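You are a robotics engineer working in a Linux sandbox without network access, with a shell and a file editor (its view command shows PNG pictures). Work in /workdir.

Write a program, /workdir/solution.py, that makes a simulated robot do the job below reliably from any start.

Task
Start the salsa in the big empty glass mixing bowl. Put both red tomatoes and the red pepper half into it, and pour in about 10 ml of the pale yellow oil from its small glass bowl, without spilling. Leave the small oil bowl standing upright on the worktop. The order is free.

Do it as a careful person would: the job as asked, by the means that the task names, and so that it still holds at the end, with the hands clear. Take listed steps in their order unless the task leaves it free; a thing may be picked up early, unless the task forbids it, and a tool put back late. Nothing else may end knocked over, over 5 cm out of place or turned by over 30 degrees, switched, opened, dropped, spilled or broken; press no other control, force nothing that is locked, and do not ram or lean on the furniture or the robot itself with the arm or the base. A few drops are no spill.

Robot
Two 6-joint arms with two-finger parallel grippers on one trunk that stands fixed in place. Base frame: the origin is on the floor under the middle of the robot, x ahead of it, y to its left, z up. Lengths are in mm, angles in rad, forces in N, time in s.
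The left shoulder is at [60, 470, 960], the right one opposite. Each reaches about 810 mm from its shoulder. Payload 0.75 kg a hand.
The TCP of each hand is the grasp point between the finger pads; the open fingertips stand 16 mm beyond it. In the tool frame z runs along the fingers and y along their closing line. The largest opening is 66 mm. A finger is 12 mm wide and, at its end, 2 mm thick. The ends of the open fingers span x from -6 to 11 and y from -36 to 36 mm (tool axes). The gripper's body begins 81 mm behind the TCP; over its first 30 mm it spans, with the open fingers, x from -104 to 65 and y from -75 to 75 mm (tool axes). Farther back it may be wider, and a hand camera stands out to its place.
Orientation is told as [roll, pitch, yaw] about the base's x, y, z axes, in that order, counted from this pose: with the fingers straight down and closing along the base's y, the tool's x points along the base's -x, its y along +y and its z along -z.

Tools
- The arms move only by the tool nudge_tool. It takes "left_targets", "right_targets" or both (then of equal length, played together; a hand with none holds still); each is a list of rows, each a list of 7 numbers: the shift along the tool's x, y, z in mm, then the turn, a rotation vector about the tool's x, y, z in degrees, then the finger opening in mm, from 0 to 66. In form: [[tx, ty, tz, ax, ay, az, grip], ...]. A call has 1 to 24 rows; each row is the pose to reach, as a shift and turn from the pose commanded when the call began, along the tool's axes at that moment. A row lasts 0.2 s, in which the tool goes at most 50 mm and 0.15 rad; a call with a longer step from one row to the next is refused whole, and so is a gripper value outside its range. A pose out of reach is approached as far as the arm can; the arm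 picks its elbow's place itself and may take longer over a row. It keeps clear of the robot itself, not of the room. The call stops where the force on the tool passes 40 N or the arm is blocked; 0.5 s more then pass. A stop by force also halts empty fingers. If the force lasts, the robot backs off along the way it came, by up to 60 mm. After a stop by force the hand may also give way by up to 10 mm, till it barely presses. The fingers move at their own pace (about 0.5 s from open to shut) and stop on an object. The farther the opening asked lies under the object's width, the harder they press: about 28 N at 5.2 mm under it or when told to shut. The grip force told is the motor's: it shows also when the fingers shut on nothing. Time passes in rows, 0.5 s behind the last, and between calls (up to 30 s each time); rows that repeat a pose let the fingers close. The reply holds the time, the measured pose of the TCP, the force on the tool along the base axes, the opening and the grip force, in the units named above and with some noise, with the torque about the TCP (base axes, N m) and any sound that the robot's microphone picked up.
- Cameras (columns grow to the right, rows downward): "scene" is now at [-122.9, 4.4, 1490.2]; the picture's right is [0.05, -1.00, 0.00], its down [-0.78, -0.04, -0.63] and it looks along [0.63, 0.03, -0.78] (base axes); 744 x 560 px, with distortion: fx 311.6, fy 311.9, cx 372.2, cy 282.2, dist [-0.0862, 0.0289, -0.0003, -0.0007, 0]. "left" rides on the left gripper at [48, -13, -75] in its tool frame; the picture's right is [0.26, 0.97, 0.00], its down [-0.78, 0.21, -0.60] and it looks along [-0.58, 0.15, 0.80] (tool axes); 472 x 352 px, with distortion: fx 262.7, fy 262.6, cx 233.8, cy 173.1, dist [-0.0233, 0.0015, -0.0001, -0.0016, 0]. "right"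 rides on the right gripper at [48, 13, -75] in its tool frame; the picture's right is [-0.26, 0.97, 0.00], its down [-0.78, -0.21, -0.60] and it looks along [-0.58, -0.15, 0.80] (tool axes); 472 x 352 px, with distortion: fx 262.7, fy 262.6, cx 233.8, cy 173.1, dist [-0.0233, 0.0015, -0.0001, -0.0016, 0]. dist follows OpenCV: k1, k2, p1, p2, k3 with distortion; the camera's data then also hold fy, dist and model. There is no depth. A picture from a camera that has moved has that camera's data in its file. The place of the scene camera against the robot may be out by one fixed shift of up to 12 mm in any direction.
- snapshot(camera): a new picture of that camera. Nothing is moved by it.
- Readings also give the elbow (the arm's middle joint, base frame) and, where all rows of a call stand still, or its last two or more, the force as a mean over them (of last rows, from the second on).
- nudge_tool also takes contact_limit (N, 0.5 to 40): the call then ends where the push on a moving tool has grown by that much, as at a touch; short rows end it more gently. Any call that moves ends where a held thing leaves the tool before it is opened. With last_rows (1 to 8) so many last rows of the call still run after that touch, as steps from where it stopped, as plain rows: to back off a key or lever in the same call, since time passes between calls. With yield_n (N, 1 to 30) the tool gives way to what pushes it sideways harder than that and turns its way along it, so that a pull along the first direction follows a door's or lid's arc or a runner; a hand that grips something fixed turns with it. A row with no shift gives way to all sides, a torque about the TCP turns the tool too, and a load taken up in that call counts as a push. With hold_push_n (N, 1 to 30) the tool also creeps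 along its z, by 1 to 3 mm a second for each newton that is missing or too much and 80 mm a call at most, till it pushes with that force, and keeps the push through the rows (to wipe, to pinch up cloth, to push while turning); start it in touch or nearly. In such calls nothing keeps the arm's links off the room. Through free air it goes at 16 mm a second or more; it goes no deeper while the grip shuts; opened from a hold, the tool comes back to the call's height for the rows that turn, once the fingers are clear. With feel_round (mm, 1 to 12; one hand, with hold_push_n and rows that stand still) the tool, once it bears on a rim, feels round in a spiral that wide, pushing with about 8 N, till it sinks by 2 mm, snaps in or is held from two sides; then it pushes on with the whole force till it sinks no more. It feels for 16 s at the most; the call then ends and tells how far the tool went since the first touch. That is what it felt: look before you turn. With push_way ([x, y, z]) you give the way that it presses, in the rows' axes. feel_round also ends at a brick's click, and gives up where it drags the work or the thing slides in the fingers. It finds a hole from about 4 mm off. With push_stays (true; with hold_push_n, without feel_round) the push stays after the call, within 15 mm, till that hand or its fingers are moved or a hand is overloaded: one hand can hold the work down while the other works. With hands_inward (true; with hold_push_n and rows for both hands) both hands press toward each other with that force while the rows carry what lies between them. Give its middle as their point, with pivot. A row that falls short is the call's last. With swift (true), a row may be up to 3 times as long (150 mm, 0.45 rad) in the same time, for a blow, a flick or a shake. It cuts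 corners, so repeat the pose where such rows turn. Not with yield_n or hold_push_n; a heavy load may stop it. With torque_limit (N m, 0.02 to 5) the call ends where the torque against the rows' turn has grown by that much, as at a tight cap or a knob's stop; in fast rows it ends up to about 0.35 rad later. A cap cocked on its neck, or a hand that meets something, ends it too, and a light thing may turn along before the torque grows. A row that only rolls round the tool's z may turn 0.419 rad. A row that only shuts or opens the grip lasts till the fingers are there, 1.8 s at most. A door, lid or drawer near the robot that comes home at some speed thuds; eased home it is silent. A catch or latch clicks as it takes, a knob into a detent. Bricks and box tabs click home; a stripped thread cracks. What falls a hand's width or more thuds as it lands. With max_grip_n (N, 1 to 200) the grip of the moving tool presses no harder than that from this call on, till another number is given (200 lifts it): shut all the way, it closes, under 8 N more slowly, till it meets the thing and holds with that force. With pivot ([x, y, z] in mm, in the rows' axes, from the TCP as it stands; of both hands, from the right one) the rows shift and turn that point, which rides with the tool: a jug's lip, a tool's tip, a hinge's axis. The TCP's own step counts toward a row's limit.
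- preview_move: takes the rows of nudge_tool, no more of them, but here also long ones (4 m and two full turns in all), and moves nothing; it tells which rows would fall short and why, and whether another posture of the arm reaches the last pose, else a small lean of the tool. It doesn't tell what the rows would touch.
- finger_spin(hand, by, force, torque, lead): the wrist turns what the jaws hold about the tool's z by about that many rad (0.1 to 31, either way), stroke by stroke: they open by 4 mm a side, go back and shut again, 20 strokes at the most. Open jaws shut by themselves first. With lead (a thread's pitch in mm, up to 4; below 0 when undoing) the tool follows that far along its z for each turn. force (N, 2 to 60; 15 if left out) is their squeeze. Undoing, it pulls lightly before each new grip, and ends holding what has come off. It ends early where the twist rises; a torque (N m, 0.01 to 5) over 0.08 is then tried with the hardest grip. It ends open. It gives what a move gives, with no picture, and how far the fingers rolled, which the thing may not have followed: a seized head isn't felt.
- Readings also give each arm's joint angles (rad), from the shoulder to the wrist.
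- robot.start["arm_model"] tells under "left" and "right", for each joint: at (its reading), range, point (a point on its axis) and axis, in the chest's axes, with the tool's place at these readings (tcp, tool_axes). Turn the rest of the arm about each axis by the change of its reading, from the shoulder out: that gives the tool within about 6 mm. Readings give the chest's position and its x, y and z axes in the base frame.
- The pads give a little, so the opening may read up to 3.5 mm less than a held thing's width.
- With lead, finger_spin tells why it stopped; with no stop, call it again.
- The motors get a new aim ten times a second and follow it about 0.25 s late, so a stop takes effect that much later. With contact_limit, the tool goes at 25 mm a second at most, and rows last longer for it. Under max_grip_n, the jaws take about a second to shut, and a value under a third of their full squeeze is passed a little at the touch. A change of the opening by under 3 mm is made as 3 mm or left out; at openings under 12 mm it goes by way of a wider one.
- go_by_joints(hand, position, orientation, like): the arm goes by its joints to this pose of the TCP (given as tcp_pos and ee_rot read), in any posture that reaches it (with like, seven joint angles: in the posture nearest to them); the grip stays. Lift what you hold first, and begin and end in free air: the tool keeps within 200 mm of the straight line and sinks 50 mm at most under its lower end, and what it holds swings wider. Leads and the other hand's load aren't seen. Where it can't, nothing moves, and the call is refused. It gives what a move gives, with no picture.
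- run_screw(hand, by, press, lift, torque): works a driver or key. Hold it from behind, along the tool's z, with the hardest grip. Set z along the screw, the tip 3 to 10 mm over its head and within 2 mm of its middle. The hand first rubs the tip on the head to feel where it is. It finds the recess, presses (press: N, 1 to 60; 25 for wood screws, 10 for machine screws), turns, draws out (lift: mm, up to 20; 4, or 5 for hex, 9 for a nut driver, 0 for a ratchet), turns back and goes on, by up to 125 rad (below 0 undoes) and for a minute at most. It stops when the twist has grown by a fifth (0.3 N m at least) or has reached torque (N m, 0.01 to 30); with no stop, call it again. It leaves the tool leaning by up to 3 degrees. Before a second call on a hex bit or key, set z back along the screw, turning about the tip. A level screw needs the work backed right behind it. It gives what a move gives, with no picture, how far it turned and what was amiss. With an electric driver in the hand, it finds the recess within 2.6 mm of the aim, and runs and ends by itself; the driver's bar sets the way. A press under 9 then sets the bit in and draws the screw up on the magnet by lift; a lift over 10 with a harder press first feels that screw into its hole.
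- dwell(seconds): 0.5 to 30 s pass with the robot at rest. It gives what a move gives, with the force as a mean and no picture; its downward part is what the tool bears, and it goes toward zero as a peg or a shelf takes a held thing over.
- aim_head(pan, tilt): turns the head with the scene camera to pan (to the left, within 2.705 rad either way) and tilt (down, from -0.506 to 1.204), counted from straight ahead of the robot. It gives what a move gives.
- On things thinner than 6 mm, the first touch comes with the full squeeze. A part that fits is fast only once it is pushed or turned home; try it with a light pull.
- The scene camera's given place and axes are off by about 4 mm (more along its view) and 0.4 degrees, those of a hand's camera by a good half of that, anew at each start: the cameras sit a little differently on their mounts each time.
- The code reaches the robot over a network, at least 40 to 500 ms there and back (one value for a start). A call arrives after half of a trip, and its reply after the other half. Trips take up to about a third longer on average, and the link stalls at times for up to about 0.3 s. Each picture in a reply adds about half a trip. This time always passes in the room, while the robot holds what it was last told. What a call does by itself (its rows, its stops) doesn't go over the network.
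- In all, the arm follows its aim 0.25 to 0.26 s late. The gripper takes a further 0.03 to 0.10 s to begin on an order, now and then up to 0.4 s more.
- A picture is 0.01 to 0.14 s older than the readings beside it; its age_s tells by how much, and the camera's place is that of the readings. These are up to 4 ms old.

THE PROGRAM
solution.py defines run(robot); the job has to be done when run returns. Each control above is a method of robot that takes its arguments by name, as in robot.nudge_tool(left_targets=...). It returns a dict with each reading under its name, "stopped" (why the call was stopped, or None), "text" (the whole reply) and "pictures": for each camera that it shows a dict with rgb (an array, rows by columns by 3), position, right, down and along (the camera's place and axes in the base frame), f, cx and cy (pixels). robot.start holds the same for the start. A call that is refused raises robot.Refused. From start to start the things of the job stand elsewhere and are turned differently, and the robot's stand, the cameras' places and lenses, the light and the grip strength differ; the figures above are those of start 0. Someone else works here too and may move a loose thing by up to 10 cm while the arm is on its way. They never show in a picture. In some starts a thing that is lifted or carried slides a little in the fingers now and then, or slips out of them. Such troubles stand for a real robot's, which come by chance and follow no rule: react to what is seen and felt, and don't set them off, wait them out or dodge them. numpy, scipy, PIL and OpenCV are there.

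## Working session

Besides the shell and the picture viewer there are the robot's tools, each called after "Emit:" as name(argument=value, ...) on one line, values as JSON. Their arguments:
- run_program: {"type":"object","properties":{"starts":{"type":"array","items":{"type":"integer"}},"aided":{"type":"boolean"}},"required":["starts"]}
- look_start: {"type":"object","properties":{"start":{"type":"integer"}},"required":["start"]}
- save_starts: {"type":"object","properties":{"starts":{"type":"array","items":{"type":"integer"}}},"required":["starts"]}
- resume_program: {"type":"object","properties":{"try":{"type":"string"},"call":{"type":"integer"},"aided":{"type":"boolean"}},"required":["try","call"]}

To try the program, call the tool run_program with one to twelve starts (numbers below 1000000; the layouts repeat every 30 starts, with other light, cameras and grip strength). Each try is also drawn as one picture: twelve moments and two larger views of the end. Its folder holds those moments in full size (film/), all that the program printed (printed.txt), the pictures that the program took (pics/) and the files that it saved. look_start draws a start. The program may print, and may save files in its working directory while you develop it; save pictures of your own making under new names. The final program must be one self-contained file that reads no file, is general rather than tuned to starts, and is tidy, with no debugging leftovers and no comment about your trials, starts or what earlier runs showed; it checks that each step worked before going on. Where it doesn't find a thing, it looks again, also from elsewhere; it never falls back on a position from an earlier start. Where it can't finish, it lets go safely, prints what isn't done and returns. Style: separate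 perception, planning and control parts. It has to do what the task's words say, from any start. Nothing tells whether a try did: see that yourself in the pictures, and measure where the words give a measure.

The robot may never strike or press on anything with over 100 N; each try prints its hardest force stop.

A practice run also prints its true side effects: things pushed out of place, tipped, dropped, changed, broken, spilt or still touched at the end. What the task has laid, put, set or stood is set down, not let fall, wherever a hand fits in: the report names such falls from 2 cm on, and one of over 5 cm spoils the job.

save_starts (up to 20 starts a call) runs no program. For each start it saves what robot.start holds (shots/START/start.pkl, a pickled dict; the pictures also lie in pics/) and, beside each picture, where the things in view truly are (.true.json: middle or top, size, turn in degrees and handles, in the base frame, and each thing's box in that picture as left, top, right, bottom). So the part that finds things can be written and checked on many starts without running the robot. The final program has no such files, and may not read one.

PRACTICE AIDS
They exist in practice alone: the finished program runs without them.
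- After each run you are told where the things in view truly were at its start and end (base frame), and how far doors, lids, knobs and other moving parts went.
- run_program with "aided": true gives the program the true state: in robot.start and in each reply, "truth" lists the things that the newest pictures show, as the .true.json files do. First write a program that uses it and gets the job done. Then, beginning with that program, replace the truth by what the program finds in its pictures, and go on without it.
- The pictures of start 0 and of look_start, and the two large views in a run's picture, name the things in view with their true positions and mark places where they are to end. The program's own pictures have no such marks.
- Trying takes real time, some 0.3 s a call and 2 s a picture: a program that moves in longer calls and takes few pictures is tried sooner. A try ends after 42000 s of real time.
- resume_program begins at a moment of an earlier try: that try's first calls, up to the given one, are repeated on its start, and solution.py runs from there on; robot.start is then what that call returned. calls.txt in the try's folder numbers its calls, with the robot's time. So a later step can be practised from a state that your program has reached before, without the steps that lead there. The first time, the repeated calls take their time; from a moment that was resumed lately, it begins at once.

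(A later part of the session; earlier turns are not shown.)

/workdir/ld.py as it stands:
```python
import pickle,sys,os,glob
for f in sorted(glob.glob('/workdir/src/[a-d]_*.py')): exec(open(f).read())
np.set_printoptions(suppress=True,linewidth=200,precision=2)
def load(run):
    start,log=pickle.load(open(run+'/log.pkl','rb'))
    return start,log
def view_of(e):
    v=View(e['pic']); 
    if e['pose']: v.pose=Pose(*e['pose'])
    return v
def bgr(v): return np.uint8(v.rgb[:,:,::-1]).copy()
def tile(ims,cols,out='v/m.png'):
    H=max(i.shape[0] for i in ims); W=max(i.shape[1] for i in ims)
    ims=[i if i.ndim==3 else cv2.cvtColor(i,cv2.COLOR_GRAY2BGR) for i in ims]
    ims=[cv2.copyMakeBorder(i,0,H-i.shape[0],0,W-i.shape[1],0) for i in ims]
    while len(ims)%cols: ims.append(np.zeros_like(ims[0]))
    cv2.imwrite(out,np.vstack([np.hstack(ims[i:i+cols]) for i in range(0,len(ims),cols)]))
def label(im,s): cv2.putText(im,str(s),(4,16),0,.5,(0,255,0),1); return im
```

Emit:
run_program(starts=[22,0], aided=true)

```text
start 22: the program ran to its end; ended at 628 s after 315 calls; force stops 0; side effects: none; picture: runs/026_start22/film.png
truly, at the start (base frame, mm): tomato middle [407.0, 131.0, 923.0]; glass mixing bowl middle [470.0, -126.0, 949.0], turned 168.0 degrees; tomato middle [527.0, 128.0, 921.0]; red pepper half middle [382.0, -322.0, 916.0], turned -29.0 degrees; oil bowl middle [559.0, -322.0, 919.0], turned 122.0 degrees; speckled worktop top [790.0, -150.0, 900.0], turned -90.0 degrees; teaspoon middle [510.0, 550.0, 907.0], turned -82.0 degrees; pastry brush middle [590.0, 570.0, 906.0], turned -75.0 degrees
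truly, at the end (base frame, mm): tomato middle [449.0, -94.0, 928.0]; glass mixing bowl middle [470.0, -126.0, 949.0], turned 168.0 degrees; tomato middle [445.0, -161.0, 930.0]; red pepper half middle [490.0, -118.0, 925.0], turned -146.0 degrees; oil bowl middle [561.0, -323.0, 919.0], turned 122.0 degrees; speckled worktop top [790.0, -150.0, 900.0], turned -90.0 degrees; teaspoon middle [510.0, 550.0, 907.0], turned -82.0 degrees; pastry brush middle [590.0, 570.0, 906.0], turned -75.0 degrees
truly, parts that move: top worktop unit drawer slides from 0 (shut) to 475 (open) mm: 0 at the start, 0 to 0 on the way, 0 at the end; left middle cupboard door turns from 0 (shut) to 108 (open) degrees: 0 at the start, 0 to 0 on the way, 0 at the end; right middle cupboard door turns from 0 (shut) to 108 (open) degrees: 0 at the start, 0 to 0 on the way, 0 at the end
([ -6., -44.]), array([-4., 16.])])
   survey True bowl [ 458. -128.] oil None [('pep', 375, -321)]
   bowl_contents (np.float64(4096.0), [array([ -6., -44.]), array([-4., 16.])])
   release fall 15 at [ 46. -19.  35.]
[290 578s] go look_at r [ 399. -314. 1047.] lean 0.30 sp 95 calls 1 err [0.3 1.2 0. ] [-0.2 -0.3  0.2] w 65.9 F 16
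[291] look r True upd [ 0.9 -0.5 -0.9] [-0.  -0.   0.1] scale 0.9959+-0.0013
   survey True bowl [ 458. -128.] oil None [('pep', 378, -323)]
[293 583s] go take_vegetable r [ 393. -325. 1034.] lean 0.00 sp 154 calls 1 err [ 0.3  1.6 -2.2] [-0.1  0.1 -0.2] w 65.9 F 16
[295 586s] go take_vegetable r [ 393. -325.  978.] lean 0.00 sp 186 calls 2 err [ 0.5  0.1 -1.7] [-0.2 -0.1  0.3] w 65.9 F 7
[296] look r True upd [ 0.8  0.  -1.1] [ 0.1 -0.1 -0.1] scale 0.9960+-0.0013
   vegetable_shift [0. 0. 0.]
[297 589s] go take_vegetable r [ 393. -325.  926.] lean 0.00 sp 209 calls 1 err [0.1 0.1 0.7] [-0.1 -0.1  0.1] w 65.9 F 6
[298] look r True upd [ 0.7 -0.2 -0.5] [ 0.  -0.  -0.1] scale 0.9961+-0.0013
   vegetable_shift [0. 0. 0.]
[299] TAKE pepper half 51.6 3.9
[300 595s] go take_vegetable r [ 393. -325. 1043.] lean 0.00 sp 149 calls 1 err [-1.8  1.2 -2.3] [-0.4  0.6  0.2] w 49.1 F 8
   release fall 14 at [ 46. -19.  33.]
[303 608s] go enter_bowl r [ 455. -174. 1041.] lean 0.30 sp 45 calls 3 err [ 1.3 -0.5 -0.5] [ 0.1 -0.1 -0.1] w 49.1 F 16
[304] look r True upd [-1.1  1.   1.2] [ 0.1 -0.1  0.1] scale 0.9961+-0.0013
   survey True bowl [ 460. -128.] oil None []
[306 612s] go enter_bowl r [ 477. -153.  978.] lean 0.30 sp 45 calls 1 err [-0.4  1.4  0.7] [ 0.2 -0.3  0.2] w 49.1 F 18
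   survey True bowl [ 462. -128.] oil None []
[308 615s] go lay_in_bowl r [ 486. -145.  943.] lean 0.30 sp 44 calls 1 err [-0.8  0.9 -0.9] [-0.1  0.  -0.1] w 49.1 F 24
[309] LETGO 49.1 -> 63.2
[310 619s] go lay_in_bowl r [ 456. -174. 1042.] lean 0.30 sp 44 calls 1 err [-1.1  3.3 -4.8] [-0.4  0.6  0.4] w 63.2 F 7
[312 627s] go park r [ 300. -470. 1160.] lean 0.00 sp 144 calls 2 err [-4.9 -2.9  3.3] [ 0.4 -0.8 -0.1] w 65.9 F 14
   survey True bowl [ 460. -128.] oil None []
   bowl_contents (np.float64(7524.0), [array([36., -4.]), array([ -8., -32.]), array([8., 8.]), array([-40.,  30.]), array([-6., 34.]), array([60., 10.]), array([-46., -32.]), array([ 60., -18.]), array([ 20., -28.])])
   survey True bowl [ 460. -128.] oil None []
   survey True bowl [ 458. -128.] oil None []
Not done: the oil bowl was not seen standing again, so the oil that went in is not known.

start 0: the program ran to its end; ended at 590 s after 309 calls; force stops 0; side effects: none; picture: runs/026_start0/film.png
truly, at the start (base frame, mm): tomato middle [459.0, 216.0, 923.0]; glass mixing bowl middle [402.0, 9.0, 949.0], turned -164.0 degrees; tomato middle [545.0, 285.0, 921.0]; red pepper half middle [361.0, -213.0, 916.0], turned -127.0 degrees; oil bowl middle [492.0, -301.0, 919.0], turned -16.0 degrees; speckled worktop top [740.0, 0.0, 900.0], turned -90.0 degrees; teaspoon middle [460.0, 700.0, 907.0], turned -82.0 degrees; pastry brush middle [540.0, 720.0, 906.0], turned -75.0 degrees
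truly, at the end (base frame, mm): tomato middle [376.0, -18.0, 928.0]; glass mixing bowl middle [402.0, 9.0, 949.0], turned -164.0 degrees; tomato middle [402.0, 38.0, 926.0]; red pepper half middle [438.0, -7.0, 924.0], turned 130.0 degrees; oil bowl middle [495.0, -311.0, 919.0], turned -18.0 degrees; speckled worktop top [740.0, 0.0, 900.0], turned -90.0 degrees; teaspoon middle [460.0, 700.0, 907.0], turned -82.0 degrees; kitchen scale tare button middle [458.0, -781.0, 919.0], slid to -0.0 (shut 0.0, open 2.0); kitchen scale middle [540.0, -720.0, 909.0], turned -86.0 degrees; pastry brush middle [540.0, 720.0, 906.0], turned -75.0 degrees
truly, parts that move: kitchen scale tare button slides from 0 (shut) to 2 (open) mm: -0 at the start, -0 to -0 on the way, -0 at the end; top pan unit pan drawer slides from 0 (shut) to 475 (open) mm: 0 at the start, 0 to 0 on the way, 0 at the end
w 66.0 F 14
   survey True bowl [402.  12.] oil [808.  60.] [('pep', 386, -282)]
   survey True bowl [402.  12.] oil [808.  60.] [('pep', 387, -282)]
   bowl_contents (np.float64(4148.0), [array([ 0., 26.]), array([-20., -24.])])
   release fall 10 at [ 46. -19.  34.]
[281 544s] go look_at r [ 405. -275. 1052.] lean 0.30 sp 66 calls 1 err [ 0.   0.9 -0.2] [-0.4 -0.1 -0. ] w 66.0 F 24
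[282] look r True upd [-0.9 -0.5  0.2] [ 0.  0. -0.] scale 0.9957+-0.0015
   survey True bowl [402.  12.] oil [808.  60.] [('pep', 391, -286)]
[284 547s] go take_vegetable r [ 391. -286. 1034.] lean 0.00 sp 133 calls 1 err [ 1.6  2.6 -1. ] [-0.2  0.1  0.5] w 66.0 F 19
[287 551s] go take_vegetable r [ 391. -286.  978.] lean 0.00 sp 165 calls 3 err [ 0.7 -0.6 -0.2] [-0.  -0.1  0. ] w 66.0 F 17
[288] look r True upd [-0.7 -0.5 -0.4] [-0.1  0.   0. ] scale 0.9959+-0.0015
   vegetable_shift [-1. -1.  0.]
[289 554s] go take_vegetable r [ 390. -287.  926.] lean 0.00 sp 189 calls 1 err [ 0.2 -1.3  0.5] [ 0.   0.2 -0.5] w 66.0 F 7
[290] look r True upd [-0.6 -0.3 -0.3] [ 0.  -0.1 -0. ] scale 0.9959+-0.0015
   vegetable_shift [0. 0. 0.]
[291] TAKE pepper half 55.0 3.4
[292 560s] go take_vegetable r [ 390. -287. 1043.] lean 0.00 sp 129 calls 1 err [0.  0.9 1.5] [-0.1 -0.2  0.6] w 54.2 F 10
   release fall 10 at [ 46. -19.  32.]
[294 568s] go enter_bowl r [ 422.  -41. 1046.] lean 0.54 sp 33 calls 2 err [-0.6  2.4 -1.1] [ 0.1  0.1 -0.2] w 54.2 F 10
[295] look r True upd [ 0.5 -0.8  0.6] [-0.   0.1  0.1] scale 0.9957+-0.0015
   survey True bowl [400.  14.] oil [808.  60.] []
[301 576s] go enter_bowl r [437. -16. 979.] lean 0.54 sp 33 calls 5 err [0.2 1.4 3.3] [ 0.2 -0.3 -0. ] w 53.0 F 15
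   survey True bowl [402.  14.] oil [808.  60.] []
[303 580s] go lay_in_bowl r [442.  -7. 944.] lean 0.54 sp 36 calls 1 err [-2.3 -1.2  0.2] [-0.2  0.   0.1] w 53.0 F 24
[304] LETGO 53.0 -> 66.0
[305 584s] go lay_in_bowl r [ 421.  -39. 1046.] lean 0.54 sp 33 calls 1 err [-0.9 -0.8  1.3] [-0.1 -0.1 -0.1] w 66.0 F 7
[306 588s] go park r [ 300. -470. 1160.] lean 0.00 sp 135 calls 1 err [-5.2 -2.3  6.1] [ 0.9 -1.5 -0.2] w 66.0 F 15
   survey True bowl [404.  12.] oil [808.  60.] []
   bowl_contents (np.float64(7952.0), [array([-4., 26.]), array([ 24., -10.]), array([ 52., -16.]), array([-24., -20.]), array([ 38., -42.])])
   survey True bowl [402.  12.] oil [808.  60.] []
   survey True bowl [402.  12.] oil [808.  60.] []
Not done: the oil bowl was not seen standing again, so the oil that went in is not known.
```

```bash
cd /workdir; cut -c1-175 runs/026_start22/printed.txt | head -100
```

```text
[1 3s] go park r [ 300. -470. 1160.] lean 0.00 sp 141 calls 1 err [-1.4 -1.  -0.1] [ 0.8 -0.2 -0.2] w 65.9 F 15
[4] look r True upd [0.2 3.4 2.7] [-2.7  3.3 -4.8] scale 0.9949+-0.0116
[5] look l True upd [-7.9 -5.3 -2.5] [-2.3  0.2 -0.2] scale 0.9991+-0.0116
   survey True bowl [ 458. -128.] oil [ 554. -324.] [('pep', 375, -321), ('tom', 398, 125), ('tom', 515, 122)]
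[7 11s] go look_at r [ 543. -330. 1038.] lean 0.15 sp 50 calls 1 err [-0.1  5.5  1.6] [ 0.7 -0.3  0.4] w 65.9 F 22
[8] look r True upd [-4.2  7.8 -3.5] [ 0.2  0.5 -0.2] scale 0.9996+-0.0038
   survey True bowl [ 458. -128.] oil [ 550. -322.] [('pep', 375, -321), ('tom', 398, 125), ('tom', 515, 122)]
   measure_oil [ 552.81 -325.2 ] 26.66 ml share 0.97
[10 13s] go look_at r [ 542. -331. 1038.] lean 0.15 sp 49 calls 1 err [-1.   2.7 -0.6] [ 0.5  0.6 -0.1] w 65.9 F 24
[11] look r True upd [-0.5  0.1  0.1] [-0.1 -0.   0.1] scale 1.0004+-0.0037
   survey True bowl [ 458. -128.] oil [ 550. -322.] [('pep', 375, -321), ('tom', 399, 125), ('tom', 515, 122)]
   measure_oil [ 553.03 -325.41] 26.43 ml share 0.97
   pouring_tilt 43.39814653633493
[13 20s] go pinch_oil_bowl r [ 503. -310. 1037.] lean 0.30 sp 109 calls 1 err [ 1.6 -0.3 -6.1] [-0.7  0.5  0.3] w 22.1 F 21
[15 23s] go pinch_oil_bowl r [ 503. -310.  976.] lean 0.30 sp 138 calls 2 err [-0.2  1.1 -0. ] [ 0.1 -0.1  0. ] w 22.1 F 6
[16] look r True upd [ 0.5 -0.2  0.7] [0.1 0.1 0.1] scale 1.0003+-0.0034
   measure_oil [ 552.37 -323.85] 27.04 ml share 0.64
[20 29s] go pinch_oil_bowl r [ 515. -313.  938.] lean 0.30 sp 145 calls 4 err [-0.4  0.1 -0. ] [0.1 0.2 0. ] w 22.1 F 20
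[21] look r True upd [1.5 0.7 0.6] [-0.1  0.1  0. ] scale 1.0001+-0.0034
   measure_oil [ 552.9  -323.65] 26.94 ml share 0.49
[22] TAKE oil bowl 3.5 24.7
[23 33s] go pinch_oil_bowl r [ 515. -313.  950.] lean 0.30 sp 142 calls 1 err [-1.7  0.4 -3.7] [-0.2  0.6  0. ] w 3.5 F 9
[24 36s] go pinch_oil_bowl r [ 515. -313. 1056.] lean 0.30 sp 94 calls 1 err [ 0.  -2.5  0.5] [-0.2 -0.4 -0.4] w 3.5 F 10
   pouring_tilt 43.36621860871302
[25 40s] go enter_bowl r [ 414.  -98. 1057.] lean 0.30 sp 24 calls 1 err [ 1.2 -0.   2.5] [-0.1 -0.4 -0.1] w 3.5 F 30
[26] look r True upd [-2.1 -2.5  0. ] [ 0.   0.  -0.1] scale 0.9975+-0.0028
   survey True bowl [ 460. -128.] oil [ 553. -325.] [('pep', 376, -321), ('tom', 398, 125), ('tom', 515, 122)]
[29 46s] go enter_bowl r [ 439.  -66. 1025.] lean 0.34 sp 50 calls 2 err [-0.2  0.4 -1.7] [ 0.1 -0.1  0.2] w 3.5 F 28
   survey True bowl [ 460. -126.] oil [ 553. -325.] [('pep', 375, -321), ('tom', 398, 125), ('tom', 515, 122)]
   pouring_tilt 43.031617962257826
[32 54s] go tip_oil_bowl r [ 436.  -76. 1044.] lean 0.65 sp 118 calls 2 err [-0.3 -1.1  2.1] [-0.  -0.  -0.1] w 3.5 F 21
[33 56s] go tip_oil_bowl r [ 435.  -77. 1046.] lean 0.69 sp 126 calls 1 err [-0.5 -0.5  0.7] [-0.3 -0.1 -0.1] w 3.5 F 16
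[35 69s] go tip_oil_bowl r [ 439.  -66. 1025.] lean 0.34 sp 50 calls 1 err [ 0.  -0.   0.1] [ 0.2 -0.1  0.6] w 3.5 F 24
[37 74s] go put_down r [ 413. -100. 1059.] lean 0.30 sp 21 calls 1 err [ 0.5 -0.2  1.1] [-0.2 -0.1 -0.2] w 3.2 F 9
[38 79s] go put_down r [ 514. -313. 1057.] lean 0.30 sp 91 calls 1 err [-0.9 -0.2 -0.2] [ 1.1 -0.1 -0.2] w 3.2 F 15
[39] look r True upd [ 1.2  1.5 -0.2] [ 0.   0.1 -0. ] scale 0.9968+-0.0027
[42 85s] go put_down r [ 514. -313.  951.] lean 0.30 sp 138 calls 3 err [ 0.4  0.2 -0.6] [-0.3 -0.   0.3] w 3.2 F 9
[44 88s] go put_down r [ 514. -313.  939.] lean 0.30 sp 143 calls 2 err [ 0.1 -0.5  0. ] [-0.1 -0.  -0. ] w 3.2 F 4
[45] LETGO 3.2 -> 22.4
[46 93s] go put_down r [ 502. -310. 1037.] lean 0.30 sp 110 calls 1 err [-1.3 -0.5 -0.9] [0.1 0.1 0.2] w 22.4 F 8
[47 98s] go look_at r [ 542. -332. 1038.] lean 0.15 sp 48 calls 1 err [ 0.4 -0.5  1.4] [-0.2 -0.  -0.1] w 65.9 F 23
[48] look r True upd [ 0.1  0.3 -0.3] [ 0. -0. -0.] scale 0.9971+-0.0026
   survey True bowl [ 458. -128.] oil [ 553. -325.] [('pep', 375, -321), ('tom', 398, 125), ('tom', 515, 122)]
   measure_oil None
[50 101s] go look_at r [ 542. -332. 1038.] lean 0.15 sp 49 calls 1 err [ 0.1  0.1 -2.9] [ 0.   0.6 -0.1] w 65.9 F 23
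[51] look r True upd [-0.5  0.1 -0.6] [ 0.  -0.  -0.1] scale 0.9971+-0.0026
   survey True bowl [ 458. -128.] oil [ 553. -325.] [('pep', 375, -321), ('tom', 398, 125), ('tom', 515, 122)]
   measure_oil None
[53 105s] go look_at r [ 535. -340. 1039.] lean 0.15 sp 56 calls 1 err [ 0.6 -1.4  0.3] [-0.2 -0.1 -0.1] w 65.9 F 25
[54] look r True upd [-0.6  0.6  0.8] [ 0.  -0.   0.1] scale 0.9970+-0.0026
   survey True bowl [ 458. -128.] oil [ 553. -325.] [('pep', 375, -321), ('tom', 398, 125), ('tom', 515, 122)]
   measure_oil None
[57 113s] go look_at r [ 546. -324. 1035.] lean 0.15 sp 45 calls 2 err [0.1 0.3 0.2] [ 0.  -0.   0.1] w 65.9 F 13
[58] look r True upd [-0.5  0.3  0.2] [ 0.1 -0.2 -0. ] scale 0.9970+-0.0026
   survey True bowl [ 458. -128.] oil [ 553. -325.] [('pep', 375, -321), ('tom', 398, 125), ('tom', 515, 122)]
   measure_oil None
[61 123s] go look_at r [ 538. -325. 1039.] lean 0.15 sp 61 calls 2 err [ 0.4  0.5 -1. ] [ 0.  -0.2  0.1] w 65.9 F 24
[62] look r True upd [-0.2  0.  -0.8] [0.  0.1 0. ] scale 0.9968+-0.0026
   survey True bowl [ 460. -128.] oil [ 553. -325.] [('pep', 376, -321), ('tom', 399, 125), ('tom', 515, 122)]
   measure_oil None
[65 132s] go look_at r [ 542. -326. 1037.] lean 0.15 sp 49 calls 2 err [ 0.2 -0.8  0.3] [-0.  -0.1 -0. ] w 65.9 F 12
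[66] look r True upd [-0.6  1.7  0.4] [ 0.1 -0.1 -0. ] scale 0.9967+-0.0026
   survey True bowl [ 458. -128.] oil [ 553. -325.] [('pep', 375, -321), ('tom', 399, 125), ('tom', 515, 122)]
   measure_oil None
Trying again: the oil could not be measured.
[68 139s] go park r [ 300. -470. 1160.] lean 0.00 sp 144 calls 1 err [-4.1 -2.6  3.3] [ 0.2 -1.1 -0.1] w 65.9 F 15
   survey True bowl [ 458. -128.] oil [ 734. -252.] [('pep', 375, -321), ('tom', 398, 125), ('tom', 515, 122)]
[70 145s] go look_at r [ 655. -264. 1047.] lean 0.66 sp 43 calls 1 err [-2.2  5.3 -4.1] [-0.2  0.7  0.4] w 65.9 F 23
[71] look r True upd [-0.2 -0.  -0.1] [ 0.   0.1 -0.1] scale 0.9966+-0.0025
   survey True bowl [ 458. -128.] oil [ 736. -254.] [('pep', 375, -321), ('tom', 398, 125), ('tom', 515, 122)]
   measure_oil None
[73 147s] go look_at r [ 657. -266. 1047.] lean 0.66 sp 43 calls 1 err [ 0.   4.2 -1.2] [ 0.3 -0.   0.3] w 65.9 F 20
[74] look r True upd [-0.5  0.7 -0.3] [-0.   0.1 -0.1] scale 0.9967+-0.0025
   survey True bowl [ 458. -128.] oil [ 736. -252.] [('pep', 375, -321), ('tom', 398, 125), ('tom', 515, 122)]
   measure_oil None
[76 151s] go look_at r [ 646. -259. 1051.] lean 0.66 sp 47 calls 1 err [  2.6   2.1 -11.2] [-0.3  1.  -0.2] w 65.9 F 10
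[77] look r True upd [-0.7  0.3 -1.1] [-0.  -0.   0.1] scale 0.9966+-0.0025
   survey True bowl [ 458. -128.] oil [ 734. -252.] [('pep', 375, -321), ('tom', 398, 125), ('tom', 515, 122)]
   measure_oil None
[80 163s] go look_at r [ 666. -287. 1040.] lean 0.66 sp 44 calls 2 err [0.6 0.1 2.4] [ 0.1 -0.3  0.1] w 65.9 F 14
[81] look r True upd [-1.5  4.1 -0.7] [-0.  -0.   0.1] scale 0.9959+-0.0025
   survey True bowl [ 458. -128.] oil [ 734. -252.] [('tom', 519, 115), ('pep', 375, -321), ('tom', 398, 125)]
   measure_oil None
[85 177s] go look_at r [ 655. -264. 1047.] lean 0.66 sp 44 calls 3 err [-1.6 -0.7  1.4] [ 0.1  0.1 -0.3] w 65.9 F 8
[86] look r True upd [ 0.5 -1.4 -0. ] [-0.  -0.  -0.1] scale 0.9958+-0.0025
   survey True bowl [ 458. -128.] oil [ 736. -250.] [('pep', 376, -321), ('tom', 398, 125), ('tom', 515, 122)]
   measure_oil None
[89 189s] go look_at r [ 661. -296. 1047.] lean 0.66 sp 49 calls 2 err [-1.1 -0.4 -5.3] [-0.4  0.4  0.2] w 65.9 F 5
[90] look r True upd [-0.7  2.9  0.1] [ 0.2 -0.   0.1] scale 0.9955+-0.0025
   survey True bowl [ 458. -128.] oil [ 734. -252.] [('pep', 375, -321), ('tom', 398, 125), ('tom', 515, 122)]
   measure_oil None
Trying again: the oil could not be measured.
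[93 198s] go park r [ 300. -470. 1160.] lean 0.00 sp 141 calls 2 err [-4.5 -2.1  5.1] [ 0.2 -1.2 -0.3] w 65.9 F 14
   survey True bowl [ 458. -128.] oil None [('pep', 375, -321), ('tom', 398, 125), ('tom', 515, 122)]
   survey True bowl [ 458. -128.] oil None [('pep', 375, -321), ('tom', 398, 125), ('tom', 515, 122)]
   survey True bowl [ 458. -128.] oil None [('pep', 376, -321), ('tom', 399, 125), ('tom', 515, 122)]
[97 203s] go look_at r [ 373. -345. 1038.] lean 0.30 sp 130 calls 1 err [-0.9  0.3 -0.8] [-0.5 -0.3  0.2] w 65.9 F 13
[98] look r True upd [ 1.1 -0.9  1.2] [-0.1  0.2  0. ] scale 0.9956+-0.0021
   survey True bowl [ 458. -128.] oil None [('pep', 378, -323), ('tom', 398, 125), ('tom', 515, 122)]
[100 209s] go look_at r [ 546. -354. 1038.] lean 0.15 sp 48 calls 1 err [ 1.6  2.2 -2.7] [0.1 0.5 0.2] w 65.9 F 14
```

```bash
cd /workdir && cat show.py; cut -c1-175 runs/026_start0/printed.txt | sed -n '18,50p'; python3 - <<'E'
from ld import *
ims=[]
for run in('runs/026_start22','runs/026_start0'):
    st,log=load(run)
    for e in [e for e in log if e['side']=='right'][2:9]:
        if 'park' in e['tag']: continue
        ims.append(label(bgr(view_of(e)),'%d %s'%(e['n'],e['tag'].split('/')[-1])))
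        print(e['n'],[{k:v for k,v in t.items() if k not in('box',)} for t in e['truth'] if 'oil' in t['name']])
ims=[ims[i] for i in (0,3,4,5,7,10,11,12)]
tile(ims,4)
E
```

```text
from ld import *
import re
# show.py run scale cols regex
start,log=load(sys.argv[1]); sc=float(sys.argv[2])
tile([label(cv2.resize(e['pic']['rgb'][:,:,::-1].copy(),None,fx=sc,fy=sc,interpolation=cv2.INTER_CUBIC if sc>1 else cv2.INTER_AREA),f"{e['n']} {e['tag']}") for e in log if re.search(sys.argv[4],f"{e['n']} {e['tag']}")],int(sys.argv[3]))
[19 25s] go pinch_oil_bowl r [ 468. -264.  938.] lean 0.30 sp 121 calls 2 err [ 0.4 -0.2 -0.9] [-0.2  0.2  0.1] w 21.8 F 4
[20] look r True upd [-0.5 -0.6 -0.3] [-0.   0.1  0. ] scale 0.9980+-0.0039
   measure_oil [ 489.24 -298.4 ] 28.43 ml share 0.47
[21] TAKE oil bowl 2.2 27.8
[22 28s] go pinch_oil_bowl r [ 468. -264.  950.] lean 0.30 sp 117 calls 1 err [-0.5  0.  -2.8] [-0.2  0.4 -0.2] w 2.2 F 10
[23 31s] go pinch_oil_bowl r [ 468. -264. 1056.] lean 0.30 sp 69 calls 1 err [-0.5  0.   1. ] [ 0.3  0.  -0.1] w 2.2 F 22
   pouring_tilt 41.92082522431705
[25 38s] go enter_bowl r [ 331.   -9. 1055.] lean 0.30 sp 25 calls 2 err [-0.1 -0.9  1.6] [-0.3 -0.5 -0.1] w 2.2 F 31
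[26] look r True upd [ 2.1 -3.   1.4] [ 0.2  0.4 -0.3] scale 0.9961+-0.0035
   survey True bowl [402.  14.] oil [ 489. -299.] [('pep', 358, -208), ('tom', 464, 219), ('tom', 549, 285)]
[29 44s] go enter_bowl r [ 348.   22. 1023.] lean 0.34 sp 41 calls 2 err [0.3 0.6 1.4] [-0.  -0.1 -0. ] w 2.2 F 7
   survey True bowl [402.  12.] oil [ 489. -299.] [('pep', 358, -208), ('tom', 464, 219), ('tom', 549, 285)]
   pouring_tilt 41.669771396262405
[32 51s] go tip_oil_bowl r [ 351.   13. 1041.] lean 0.62 sp 81 calls 2 err [-0.  -0.6  2.6] [ 0.  0. -0.] w 2.2 F 25
[33 54s] go tip_oil_bowl r [ 352.   12. 1043.] lean 0.66 sp 87 calls 1 err [-0.5 -1.  -0. ] [-0.2 -0.3 -0. ] w 2.2 F 9
[35 66s] go tip_oil_bowl r [ 348.   22. 1023.] lean 0.34 sp 43 calls 1 err [ 1.1 -1.7 -4.2] [-0.7  0.  -0.3] w 2.0 F 28
[37 72s] go put_down r [ 333.  -13. 1057.] lean 0.31 sp 25 calls 1 err [0.1 2.3 0.6] [ 0.3 -0.2  0.5] w 2.0 F 11
[39 79s] go put_down r [ 468. -265. 1055.] lean 0.30 sp 69 calls 2 err [-1.2 -0.4 -1.4] [ 0.2  0.4 -0.2] w 2.0 F 21
[40] look r True upd [ 0.5 -0.2 -0.5] [0.  0.  0.2] scale 0.9955+-0.0034
[42 83s] go put_down r [ 468. -265.  949.] lean 0.30 sp 118 calls 2 err [0.4 0.1 0.6] [-0.1 -0.3  0.1] w 2.0 F 12
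[45 88s] go put_down r [ 468. -265.  937.] lean 0.30 sp 122 calls 3 err [-0.2 -0.1  0. ] [-0.   0.2  0.3] w 3.2 F 15
[46] LETGO 3.2 -> 22.2
[47 94s] go put_down r [ 460. -254. 1037.] lean 0.30 sp 80 calls 1 err [-2.8 -2.5 -0.1] [ 0.1  0.4 -0.5] w 22.2 F 11
[48 96s] go look_at r [ 486. -306. 1039.] lean 0.15 sp 54 calls 1 err [ 3.1 -2.9 -7.1] [-0.3  0.7 -0.5] w 66.0 F 23
[49] look r True upd [-0.4 -0.6 -0.1] [0.2 0.1 0.1] scale 0.9949+-0.0033
   survey True bowl [402.  12.] oil [ 489. -299.] [('pep', 359, -208), ('tom', 464, 219), ('tom', 549, 285)]
   measure_oil None
[51 99s] go look_at r [ 487. -306. 1039.] lean 0.15 sp 52 calls 1 err [ 1.4 -2.4 -1.3] [-0.1  0.5 -0.1] w 66.0 F 10
[52] look r True upd [ 0.1 -0.3  0.1] [ 0.1  0.  -0.1] scale 0.9948+-0.0033
   survey True bowl [402.  12.] oil [ 489. -299.] [('pep', 359, -209), ('tom', 464, 219), ('tom', 549, 285)]
   measure_oil None
[54 103s] go look_at r [ 472. -301. 1038.] lean 0.00 sp 76 calls 1 err [-0.2  1.7  2.8] [ 0.3 -0.5  0.4] w 66.0 F 24
[55] look r True upd [ 0.1 -0.3  0.4] [-0.  -0.1  0. ] scale 0.9946+-0.0033
11 [{'name': 'oil bowl', 'centre': [559.0, -322.0, 919.0], 'size': [87.0, 87.0, 38.0], 'yaw': 122.0, 'tilt': 0, 'foot_top_z': [900.0, 938.0]}]
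16 [{'name': 'oil bowl', 'centre': [559.0, -322.0, 919.0], 'size': [87.0, 87.0, 38.0], 'yaw': 122.0, 'tilt': 0, 'foot_top_z': [900.0, 938.0]}]
21 [{'name': 'oil bowl', 'centre': [559.0, -322.0, 919.0], 'size': [87.0, 87.0, 38.0], 'yaw': 122.0, 'tilt': 0, 'foot_top_z': [900.0, 938.0]}]
26 [{'name': 'oil bowl', 'centre': [449.0, -125.0, 1040.0], 'size': [87.0, 87.0, 38.0], 'yaw': 98.0, 'tilt': 1, 'foot_top_z': [1019.0, 1060.0]}]
39 [{'name': 'oil bowl', 'centre': [559.0, -322.0, 1037.0], 'size': [87.0, 87.0, 38.0], 'yaw': 122.0, 'tilt': 2, 'foot_top_z': [1016.0, 1057.0]}]
48 [{'name': 'oil bowl', 'centre': [561.0, -323.0, 919.0], 'size': [87.0, 87.0, 38.0], 'yaw': 122.0, 'tilt': 0, 'foot_top_z': [900.0, 938.0]}]
51 [{'name': 'oil bowl', 'centre': [561.0, -323.0, 919.0], 'size': [87.0, 87.0, 38.0], 'yaw': 122.0, 'tilt': 0, 'foot_top_z': [900.0, 938.0]}]
11 [{'name': 'oil bowl', 'centre': [492.0, -301.0, 919.0], 'size': [87.0, 87.0, 38.0], 'yaw': -16.0, 'tilt': 0, 'foot_top_z': [900.0, 938.0]}]
17 [{'name': 'oil bowl', 'centre': [492.0, -301.0, 919.0], 'size': [87.0, 87.0, 38.0], 'yaw': -16.0, 'tilt': 0, 'foot_top_z': [900.0, 938.0]}]
20 [{'name': 'oil bowl', 'centre': [492.0, -301.0, 919.0], 'size': [87.0, 87.0, 38.0], 'yaw': -16.0, 'tilt': 0, 'foot_top_z': [900.0, 938.0]}]
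26 [{'name': 'oil bowl', 'centre': [376.0, -14.0, 1031.0], 'size': [87.0, 87.0, 38.0], 'yaw': 38.0, 'tilt': 2, 'foot_top_z': [1010.0, 1053.0]}]
40 [{'name': 'oil bowl', 'centre': [492.0, -305.0, 1022.0], 'size': [87.0, 87.0, 38.0], 'yaw': -19.0, 'tilt': 3, 'foot_top_z': [1001.0, 1043.0]}]
49 [{'name': 'oil bowl', 'centre': [495.0, -311.0, 919.0], 'size': [87.0, 87.0, 38.0], 'yaw': -18.0, 'tilt': 0, 'foot_top_z': [900.0, 938.0]}]
52 [{'name': 'oil bowl', 'centre': [495.0, -311.0, 919.0], 'size': [87.0, 87.0, 38.0], 'yaw': -18.0, 'tilt': 0, 'foot_top_z': [900.0, 938.0]}]
```

View /workdir/v/m.png

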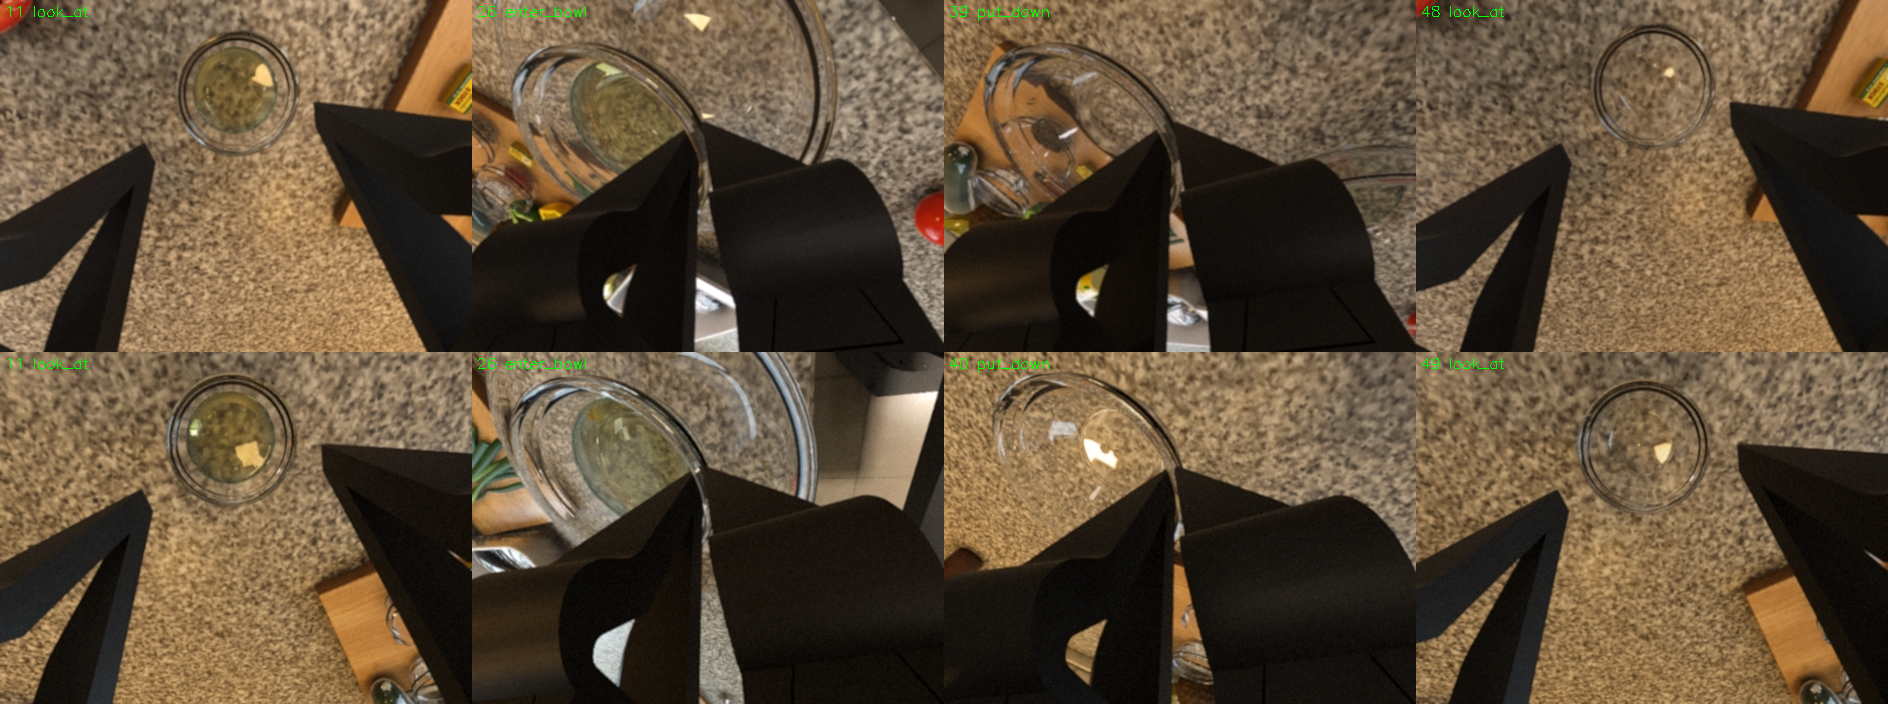

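```bash
cd /workdir && python3 - <<'E'
from ld import *
C=pickle.load(open('runs/026_start22/calls.pkl','rb'))
for n,name,kw,rep in C:
    if 28<=n<=37:
        print(n,name,{k:v for k,v in kw.items() if 'targets' not in k},'t',rep['t'],rep['right_tcp_pos'],rep['right_ee_rot'],rep['right_joint angles'],rep['right_width'],rep['right_contact_force'],rep['right_wrist_torque'])
        if 'right_targets' in kw and n in(31,32,33,35): print(np.array(kw['right_targets']))
E
ls runs/023_start8 runs/019_start8; tail -40 runs/023_start8/printed.txt | cut -c1-200
```

```text
28 nudge_tool {} t 44.6 [441.3, -54.8, 1024.3] [-0.183, -0.317, 0.976] [0.881, 0.513, 0.0, 0.995, -0.159, 1.306, -0.049] 3.5 [15.3, 19.9, 5.0] [-0.28, 0.16, -0.06]
29 nudge_tool {} t 45.7 [440.9, -55.9, 1027.0] [-0.183, -0.328, 0.983] [0.88, 0.499, 0.0, 1.011, -0.155, 1.292, -0.056] 3.5 [16.9, 22.2, 5.6] [-0.3, 0.16, -0.07]
31 nudge_tool {} t 51.7 [438.1, -67.5, 1050.3] [-0.079, -0.647, 0.911] [0.827, 0.251, 0.0, 1.407, -0.038, 0.833, -0.042] 3.5 [13.4, 16.0, 2.3] [-0.28, 0.18, -0.03]
[[ -0.16  -0.07  -0.24  -0.06  -0.33   0.08   0.  ]
 [ -0.16  -0.32  -1.04  -0.19  -0.84   0.71   0.  ]
 [ -0.17  -0.7   -2.23  -0.37  -1.6    1.     0.  ]
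 [ -0.19  -1.08  -3.42  -0.55  -2.37   1.29   0.  ]
 [ -0.21  -1.48  -4.61  -0.73  -3.13   1.57   0.  ]
 [ -0.23  -1.87  -5.8   -0.91  -3.9    1.86   0.  ]
 [ -0.24  -2.27  -6.98  -1.09  -4.67   2.14   0.  ]
 [ -0.21  -2.65  -8.07  -1.27  -5.44   2.42   0.  ]
 [ -0.11  -2.97  -8.99  -1.45  -6.21   2.67   0.  ]
 [  0.    -3.29  -9.91  -1.63  -6.99   2.92   0.  ]
 [  0.11  -3.63 -10.82  -1.81  -7.76   3.18   0.  ]
 [  0.22  -3.96 -11.74  -1.99  -8.54   3.43   0.  ]
 [  0.33  -4.31 -12.65  -2.17  -9.31   3.68   0.  ]
 [  0.44  -4.65 -13.57  -2.35 -10.09   3.94   0.  ]
 [  0.6   -5.02 -14.47  -2.53 -10.87   4.19   0.  ]
 [  0.79  -5.39 -15.36  -2.7  -11.64   4.44   0.  ]
 [  0.98  -5.77 -16.26  -2.88 -12.42   4.69   0.  ]
 [  1.18  -6.15 -17.15  -3.05 -13.2    4.94   0.  ]
 [  1.38  -6.54 -18.04  -3.17 -13.98   4.76   0.  ]
 [  1.57  -6.93 -18.93  -3.34 -14.76   5.01   0.  ]
 [  1.77  -7.33 -19.82  -3.51 -15.54   5.26   0.  ]
 [  2.04  -7.74 -20.68  -3.68 -16.32   5.51   0.  ]
 [  2.31  -8.16 -21.54  -3.85 -17.09   5.76   0.  ]
 [  2.59  -8.59 -22.4   -4.01 -17.87   6.01   0.  ]]
32 nudge_tool {} t 53.5 [438.7, -70.3, 1053.9] [-0.052, -0.705, 0.89] [0.813, 0.218, 0.0, 1.468, -0.002, 0.75, -0.059] 3.5 [14.1, 15.7, 1.5] [-0.27, 0.23, -0.02]
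[[-0.04 -0.38 -0.92 -0.17 -0.78  0.25  0.  ]
 [-0.08 -0.77 -1.85 -0.33 -1.56  0.5   0.  ]
 [-0.12 -1.17 -2.77 -0.5  -2.33  0.75  0.  ]
 [-0.15 -1.42 -3.37 -0.61 -2.85  0.91  0.  ]
 [-0.16 -1.55 -3.67 -0.67 -3.11  0.99  0.  ]
 [-0.16 -1.55 -3.67 -0.67 -3.11  0.99  0.  ]]
33 nudge_tool {} t 56.2 [438.3, -71.5, 1054.5] [-0.04, -0.74, 0.88] [0.808, 0.197, 0.0, 1.508, 0.012, 0.695, -0.063] 3.5 [10.3, 12.7, -1.0] [-0.23, 0.09, 0.02]
[[-0.03 -0.08 -0.24 -0.02 -0.1   0.04  0.  ]
 [ 0.01 -0.15 -0.27 -0.07 -0.31  0.1   0.  ]
 [ 0.07 -0.24 -0.33 -0.14 -0.61  0.19  0.  ]
 [ 0.13 -0.34 -0.38 -0.22 -0.92  0.27  0.  ]
 [ 0.19 -0.43 -0.43 -0.3  -1.23  0.36  0.  ]
 [ 0.26 -0.53 -0.48 -0.38 -1.54  0.45  0.  ]
 [ 0.32 -0.63 -0.53 -0.45 -1.84  0.54  0.  ]
 [ 0.36 -0.7  -0.56 -0.5  -2.05  0.6   0.  ]
 [ 0.38 -0.73 -0.57 -0.53 -2.15  0.63  0.  ]
 [ 0.38 -0.73 -0.57 -0.53 -2.15  0.63  0.  ]]
34 dwell {'seconds': 8} t 64.8 [438.1, -71.4, 1056.0] [-0.032, -0.749, 0.881] [0.805, 0.194, 0.0, 1.513, 0.031, 0.688, -0.082] 3.5 [12.6, 14.5, 2.6] [-0.33, 0.22, 0.01]
35 nudge_tool {} t 69.1 [441.1, -56.4, 1028.8] [-0.183, -0.33, 0.99] [0.878, 0.496, 0.0, 1.011, -0.152, 1.29, -0.066] 3.5 [-13.7, -17.5, -9.4] [0.35, -0.06, -0.02]
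[[ 9.79  1.67 15.69  0.26  2.71 -0.1   0.  ]
 [10.    2.2  17.08  0.45  3.74 -0.43  0.  ]
 [10.33  2.97 19.13  0.73  5.29 -0.93  0.  ]
 [10.68  3.71 21.19  1.02  6.83 -1.42  0.  ]
 [11.03  4.44 23.25  1.31  8.38 -1.92  0.  ]
 [11.4   5.14 25.28  1.61  9.93 -2.42  0.  ]
 [11.89  5.78 27.08  1.96 11.46 -2.93  0.  ]
 [12.38  6.41 28.89  2.3  12.99 -3.44  0.  ]
 [12.98  6.98 30.67  2.65 14.52 -3.95  0.  ]
 [13.64  7.51 32.44  3.01 16.05 -4.46  0.  ]
 [14.32  8.01 34.21  3.36 17.59 -4.98  0.  ]
 [14.99  8.5  35.97  3.59 19.14 -6.3   0.  ]
 [15.79  8.91 37.7   3.94 20.68 -6.82  0.  ]
 [16.63  9.3  39.41  4.29 22.21 -7.34  0.  ]
 [17.47  9.66 41.12  4.65 23.74 -7.86  0.  ]
 [18.03  9.89 42.26  4.88 24.76 -8.21  0.  ]
 [18.32 10.   42.82  5.   25.27 -8.38  0.  ]
 [18.32 10.   42.82  5.   25.27 -8.38  0.  ]]
36 dwell {'seconds': 2} t 71.7 [441.2, -56.0, 1029.1] [-0.185, -0.332, 0.991] [0.878, 0.497, 0.0, 1.009, -0.154, 1.292, -0.066] 3.5 [-11.7, -14.2, -6.9] [0.28, -0.04, -0.02]
37 nudge_tool {} t 74.5 [415.5, -90.9, 1060.1] [-0.272, -0.033, 1.005] [0.92, 0.588, 0.0, 0.728, -0.274, 1.763, -0.143] 3.2 [-0.7, -1.2, -8.6] [0.35, -0.06, 0.08]
runs/019_start8:
calls.txt
film
film.png
pics
printed.txt
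solution.py

runs/023_start8:
calls.txt
film
film.png
log.pkl
pics
printed.txt
solution.py
     [ 393.6 -283.8 1002.4] [0.671, 0.099, 1.675, -0.317, 1.406, -0.036]
     [ 393.6 -283.7  991.3] [0.671, 0.107, 1.701, -0.319, 1.374, -0.026]
     [ 393.5 -283.7  980.2] [0.671, 0.117, 1.726, -0.322, 1.342, -0.016]
     [ 393.5 -283.6  969.1] [0.672, 0.129, 1.75, -0.325, 1.31, -0.006]
     [ 393.5 -283.5  958. ] [0.672, 0.141, 1.772, -0.328, 1.279, 0.004]
     [ 393.4 -283.5  950.6] [0.672, 0.15, 1.787, -0.33, 1.258, 0.011]
     [ 393.4 -283.5  946.9] [0.672, 0.155, 1.794, -0.332, 1.247, 0.015]
     [ 393.4 -283.5  946.9] [0.672, 0.155, 1.794, -0.332, 1.247, 0.015]
[45 84s] go put_down r [ 397. -282.  949.] lean 0.30 calls 1 err [0.6 1.3 0.4] [0.3 0.2 0.1] w 2.3 F 6
PLAY from q [ 0.67  0.15  1.79 -0.33  1.25  0.01] sag [-0.   -0.02 -0.01  0.01 -0.    0.  ] fr [0.   0.02 0.01 0.01 0.   0.  ]
     [ 393.4 -283.5  946.9] [0.672, 0.155, 1.794, -0.332, 1.247, 0.015]
     [ 393.4 -283.4  946.1] [0.672, 0.156, 1.795, -0.332, 1.245, 0.015]
     [ 393.3 -283.6  944.4] [0.673, 0.157, 1.799, -0.333, 1.24, 0.018]
     [ 393.2 -283.9  942. ] [0.673, 0.16, 1.805, -0.335, 1.232, 0.022]
     [ 393.  -284.2  939.5] [0.673, 0.162, 1.811, -0.338, 1.225, 0.026]
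     [ 392.9 -284.4  937.1] [0.674, 0.164, 1.816, -0.34, 1.218, 0.03]
     [ 392.8 -284.6  935.4] [0.674, 0.166, 1.82, -0.342, 1.213, 0.033]
     [ 392.7 -284.7  934.6] [0.674, 0.167, 1.822, -0.342, 1.21, 0.034]
     [ 392.7 -284.7  934.6] [0.674, 0.167, 1.822, -0.342, 1.21, 0.034]
[46 87s] go put_down r [ 397. -282.  937.] lean 0.30 calls 1 err [0.6 0.1 1.2] [-0.  -0.1 -0. ] w 2.3 F 12
PLAY from q [ 0.67  0.16  1.81 -0.34  1.22  0.03] sag [-0.   -0.01 -0.    0.01 -0.    0.  ] fr [0.   0.02 0.01 0.01 0.   0.  ]
     [ 392.7 -284.7  934.6] [0.674, 0.167, 1.822, -0.342, 1.21, 0.034]
     [ 392.7 -284.7  934.6] [0.674, 0.167, 1.822, -0.342, 1.21, 0.034]
     [ 392.7 -284.7  934.6] [0.674, 0.167, 1.822, -0.342, 1.21, 0.034]
     [ 392.7 -284.7  934.6] [0.674, 0.167, 1.822, -0.342, 1.21, 0.034]
[47] grip 22 None -> 22.2 0.1
PLAY from q [ 0.68  0.16  1.82 -0.35  1.21  0.03] sag [-0.   -0.01 -0.    0.01 -0.    0.  ] fr [0.   0.02 0.01 0.01 0.   0.  ]
     [ 392.7 -284.7  934.6] [0.674, 0.167, 1.822, -0.342, 1.21, 0.034]
     [ 395.5 -278.2  957.8] [0.678, 0.126, 1.793, -0.33, 1.226, 0.028]
     [ 393.6 -276.4  965.9] [0.684, 0.116, 1.777, -0.326, 1.252, 0.024]
     [ 390.6 -273.7  978. ] [0.694, 0.103, 1.752, -0.32, 1.292, 0.02]
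     [ 387.7 -271.   990.2] [0.704, 0.091, 1.725, -0.315, 1.332, 0.016]
     [ 386.  -269.8 1002.7] [0.709, 0.08, 1.696, -0.312, 1.372, 0.008]
     [ 385.6 -270.1 1015.4] [0.708, 0.071, 1.664, -0.309, 1.411, -0.005]
     [ 385.1 -270.5 1028.2] [0.708, 0.063, 1.631, -0.307, 1.45, -0.017]
     [ 384.7 -270.8 1041. ] [0.708, 0.057, 1.596, -0.305, 1.489, -0.03]
     [ 384.4 -271.  1049.5] [0.708, 0.054, 1.571, -0.305, 1.516, -0.038]
     [ 384.2 -271.2 1053.7] [0.708, 0.052, 1.559, -0.304, 1.529, -0.042]
     [ 384.2 -271.2 1053.7] [0.708, 0.052, 1.559, -0.304, 1.529, -0.042]
[48 91s] go put_down r [ 388. -272. 1037.] lean 0.30 calls 1 err [0.  3.  3.9] [ 0.8 -0.7 -0.1] w 22.2 F 8
```

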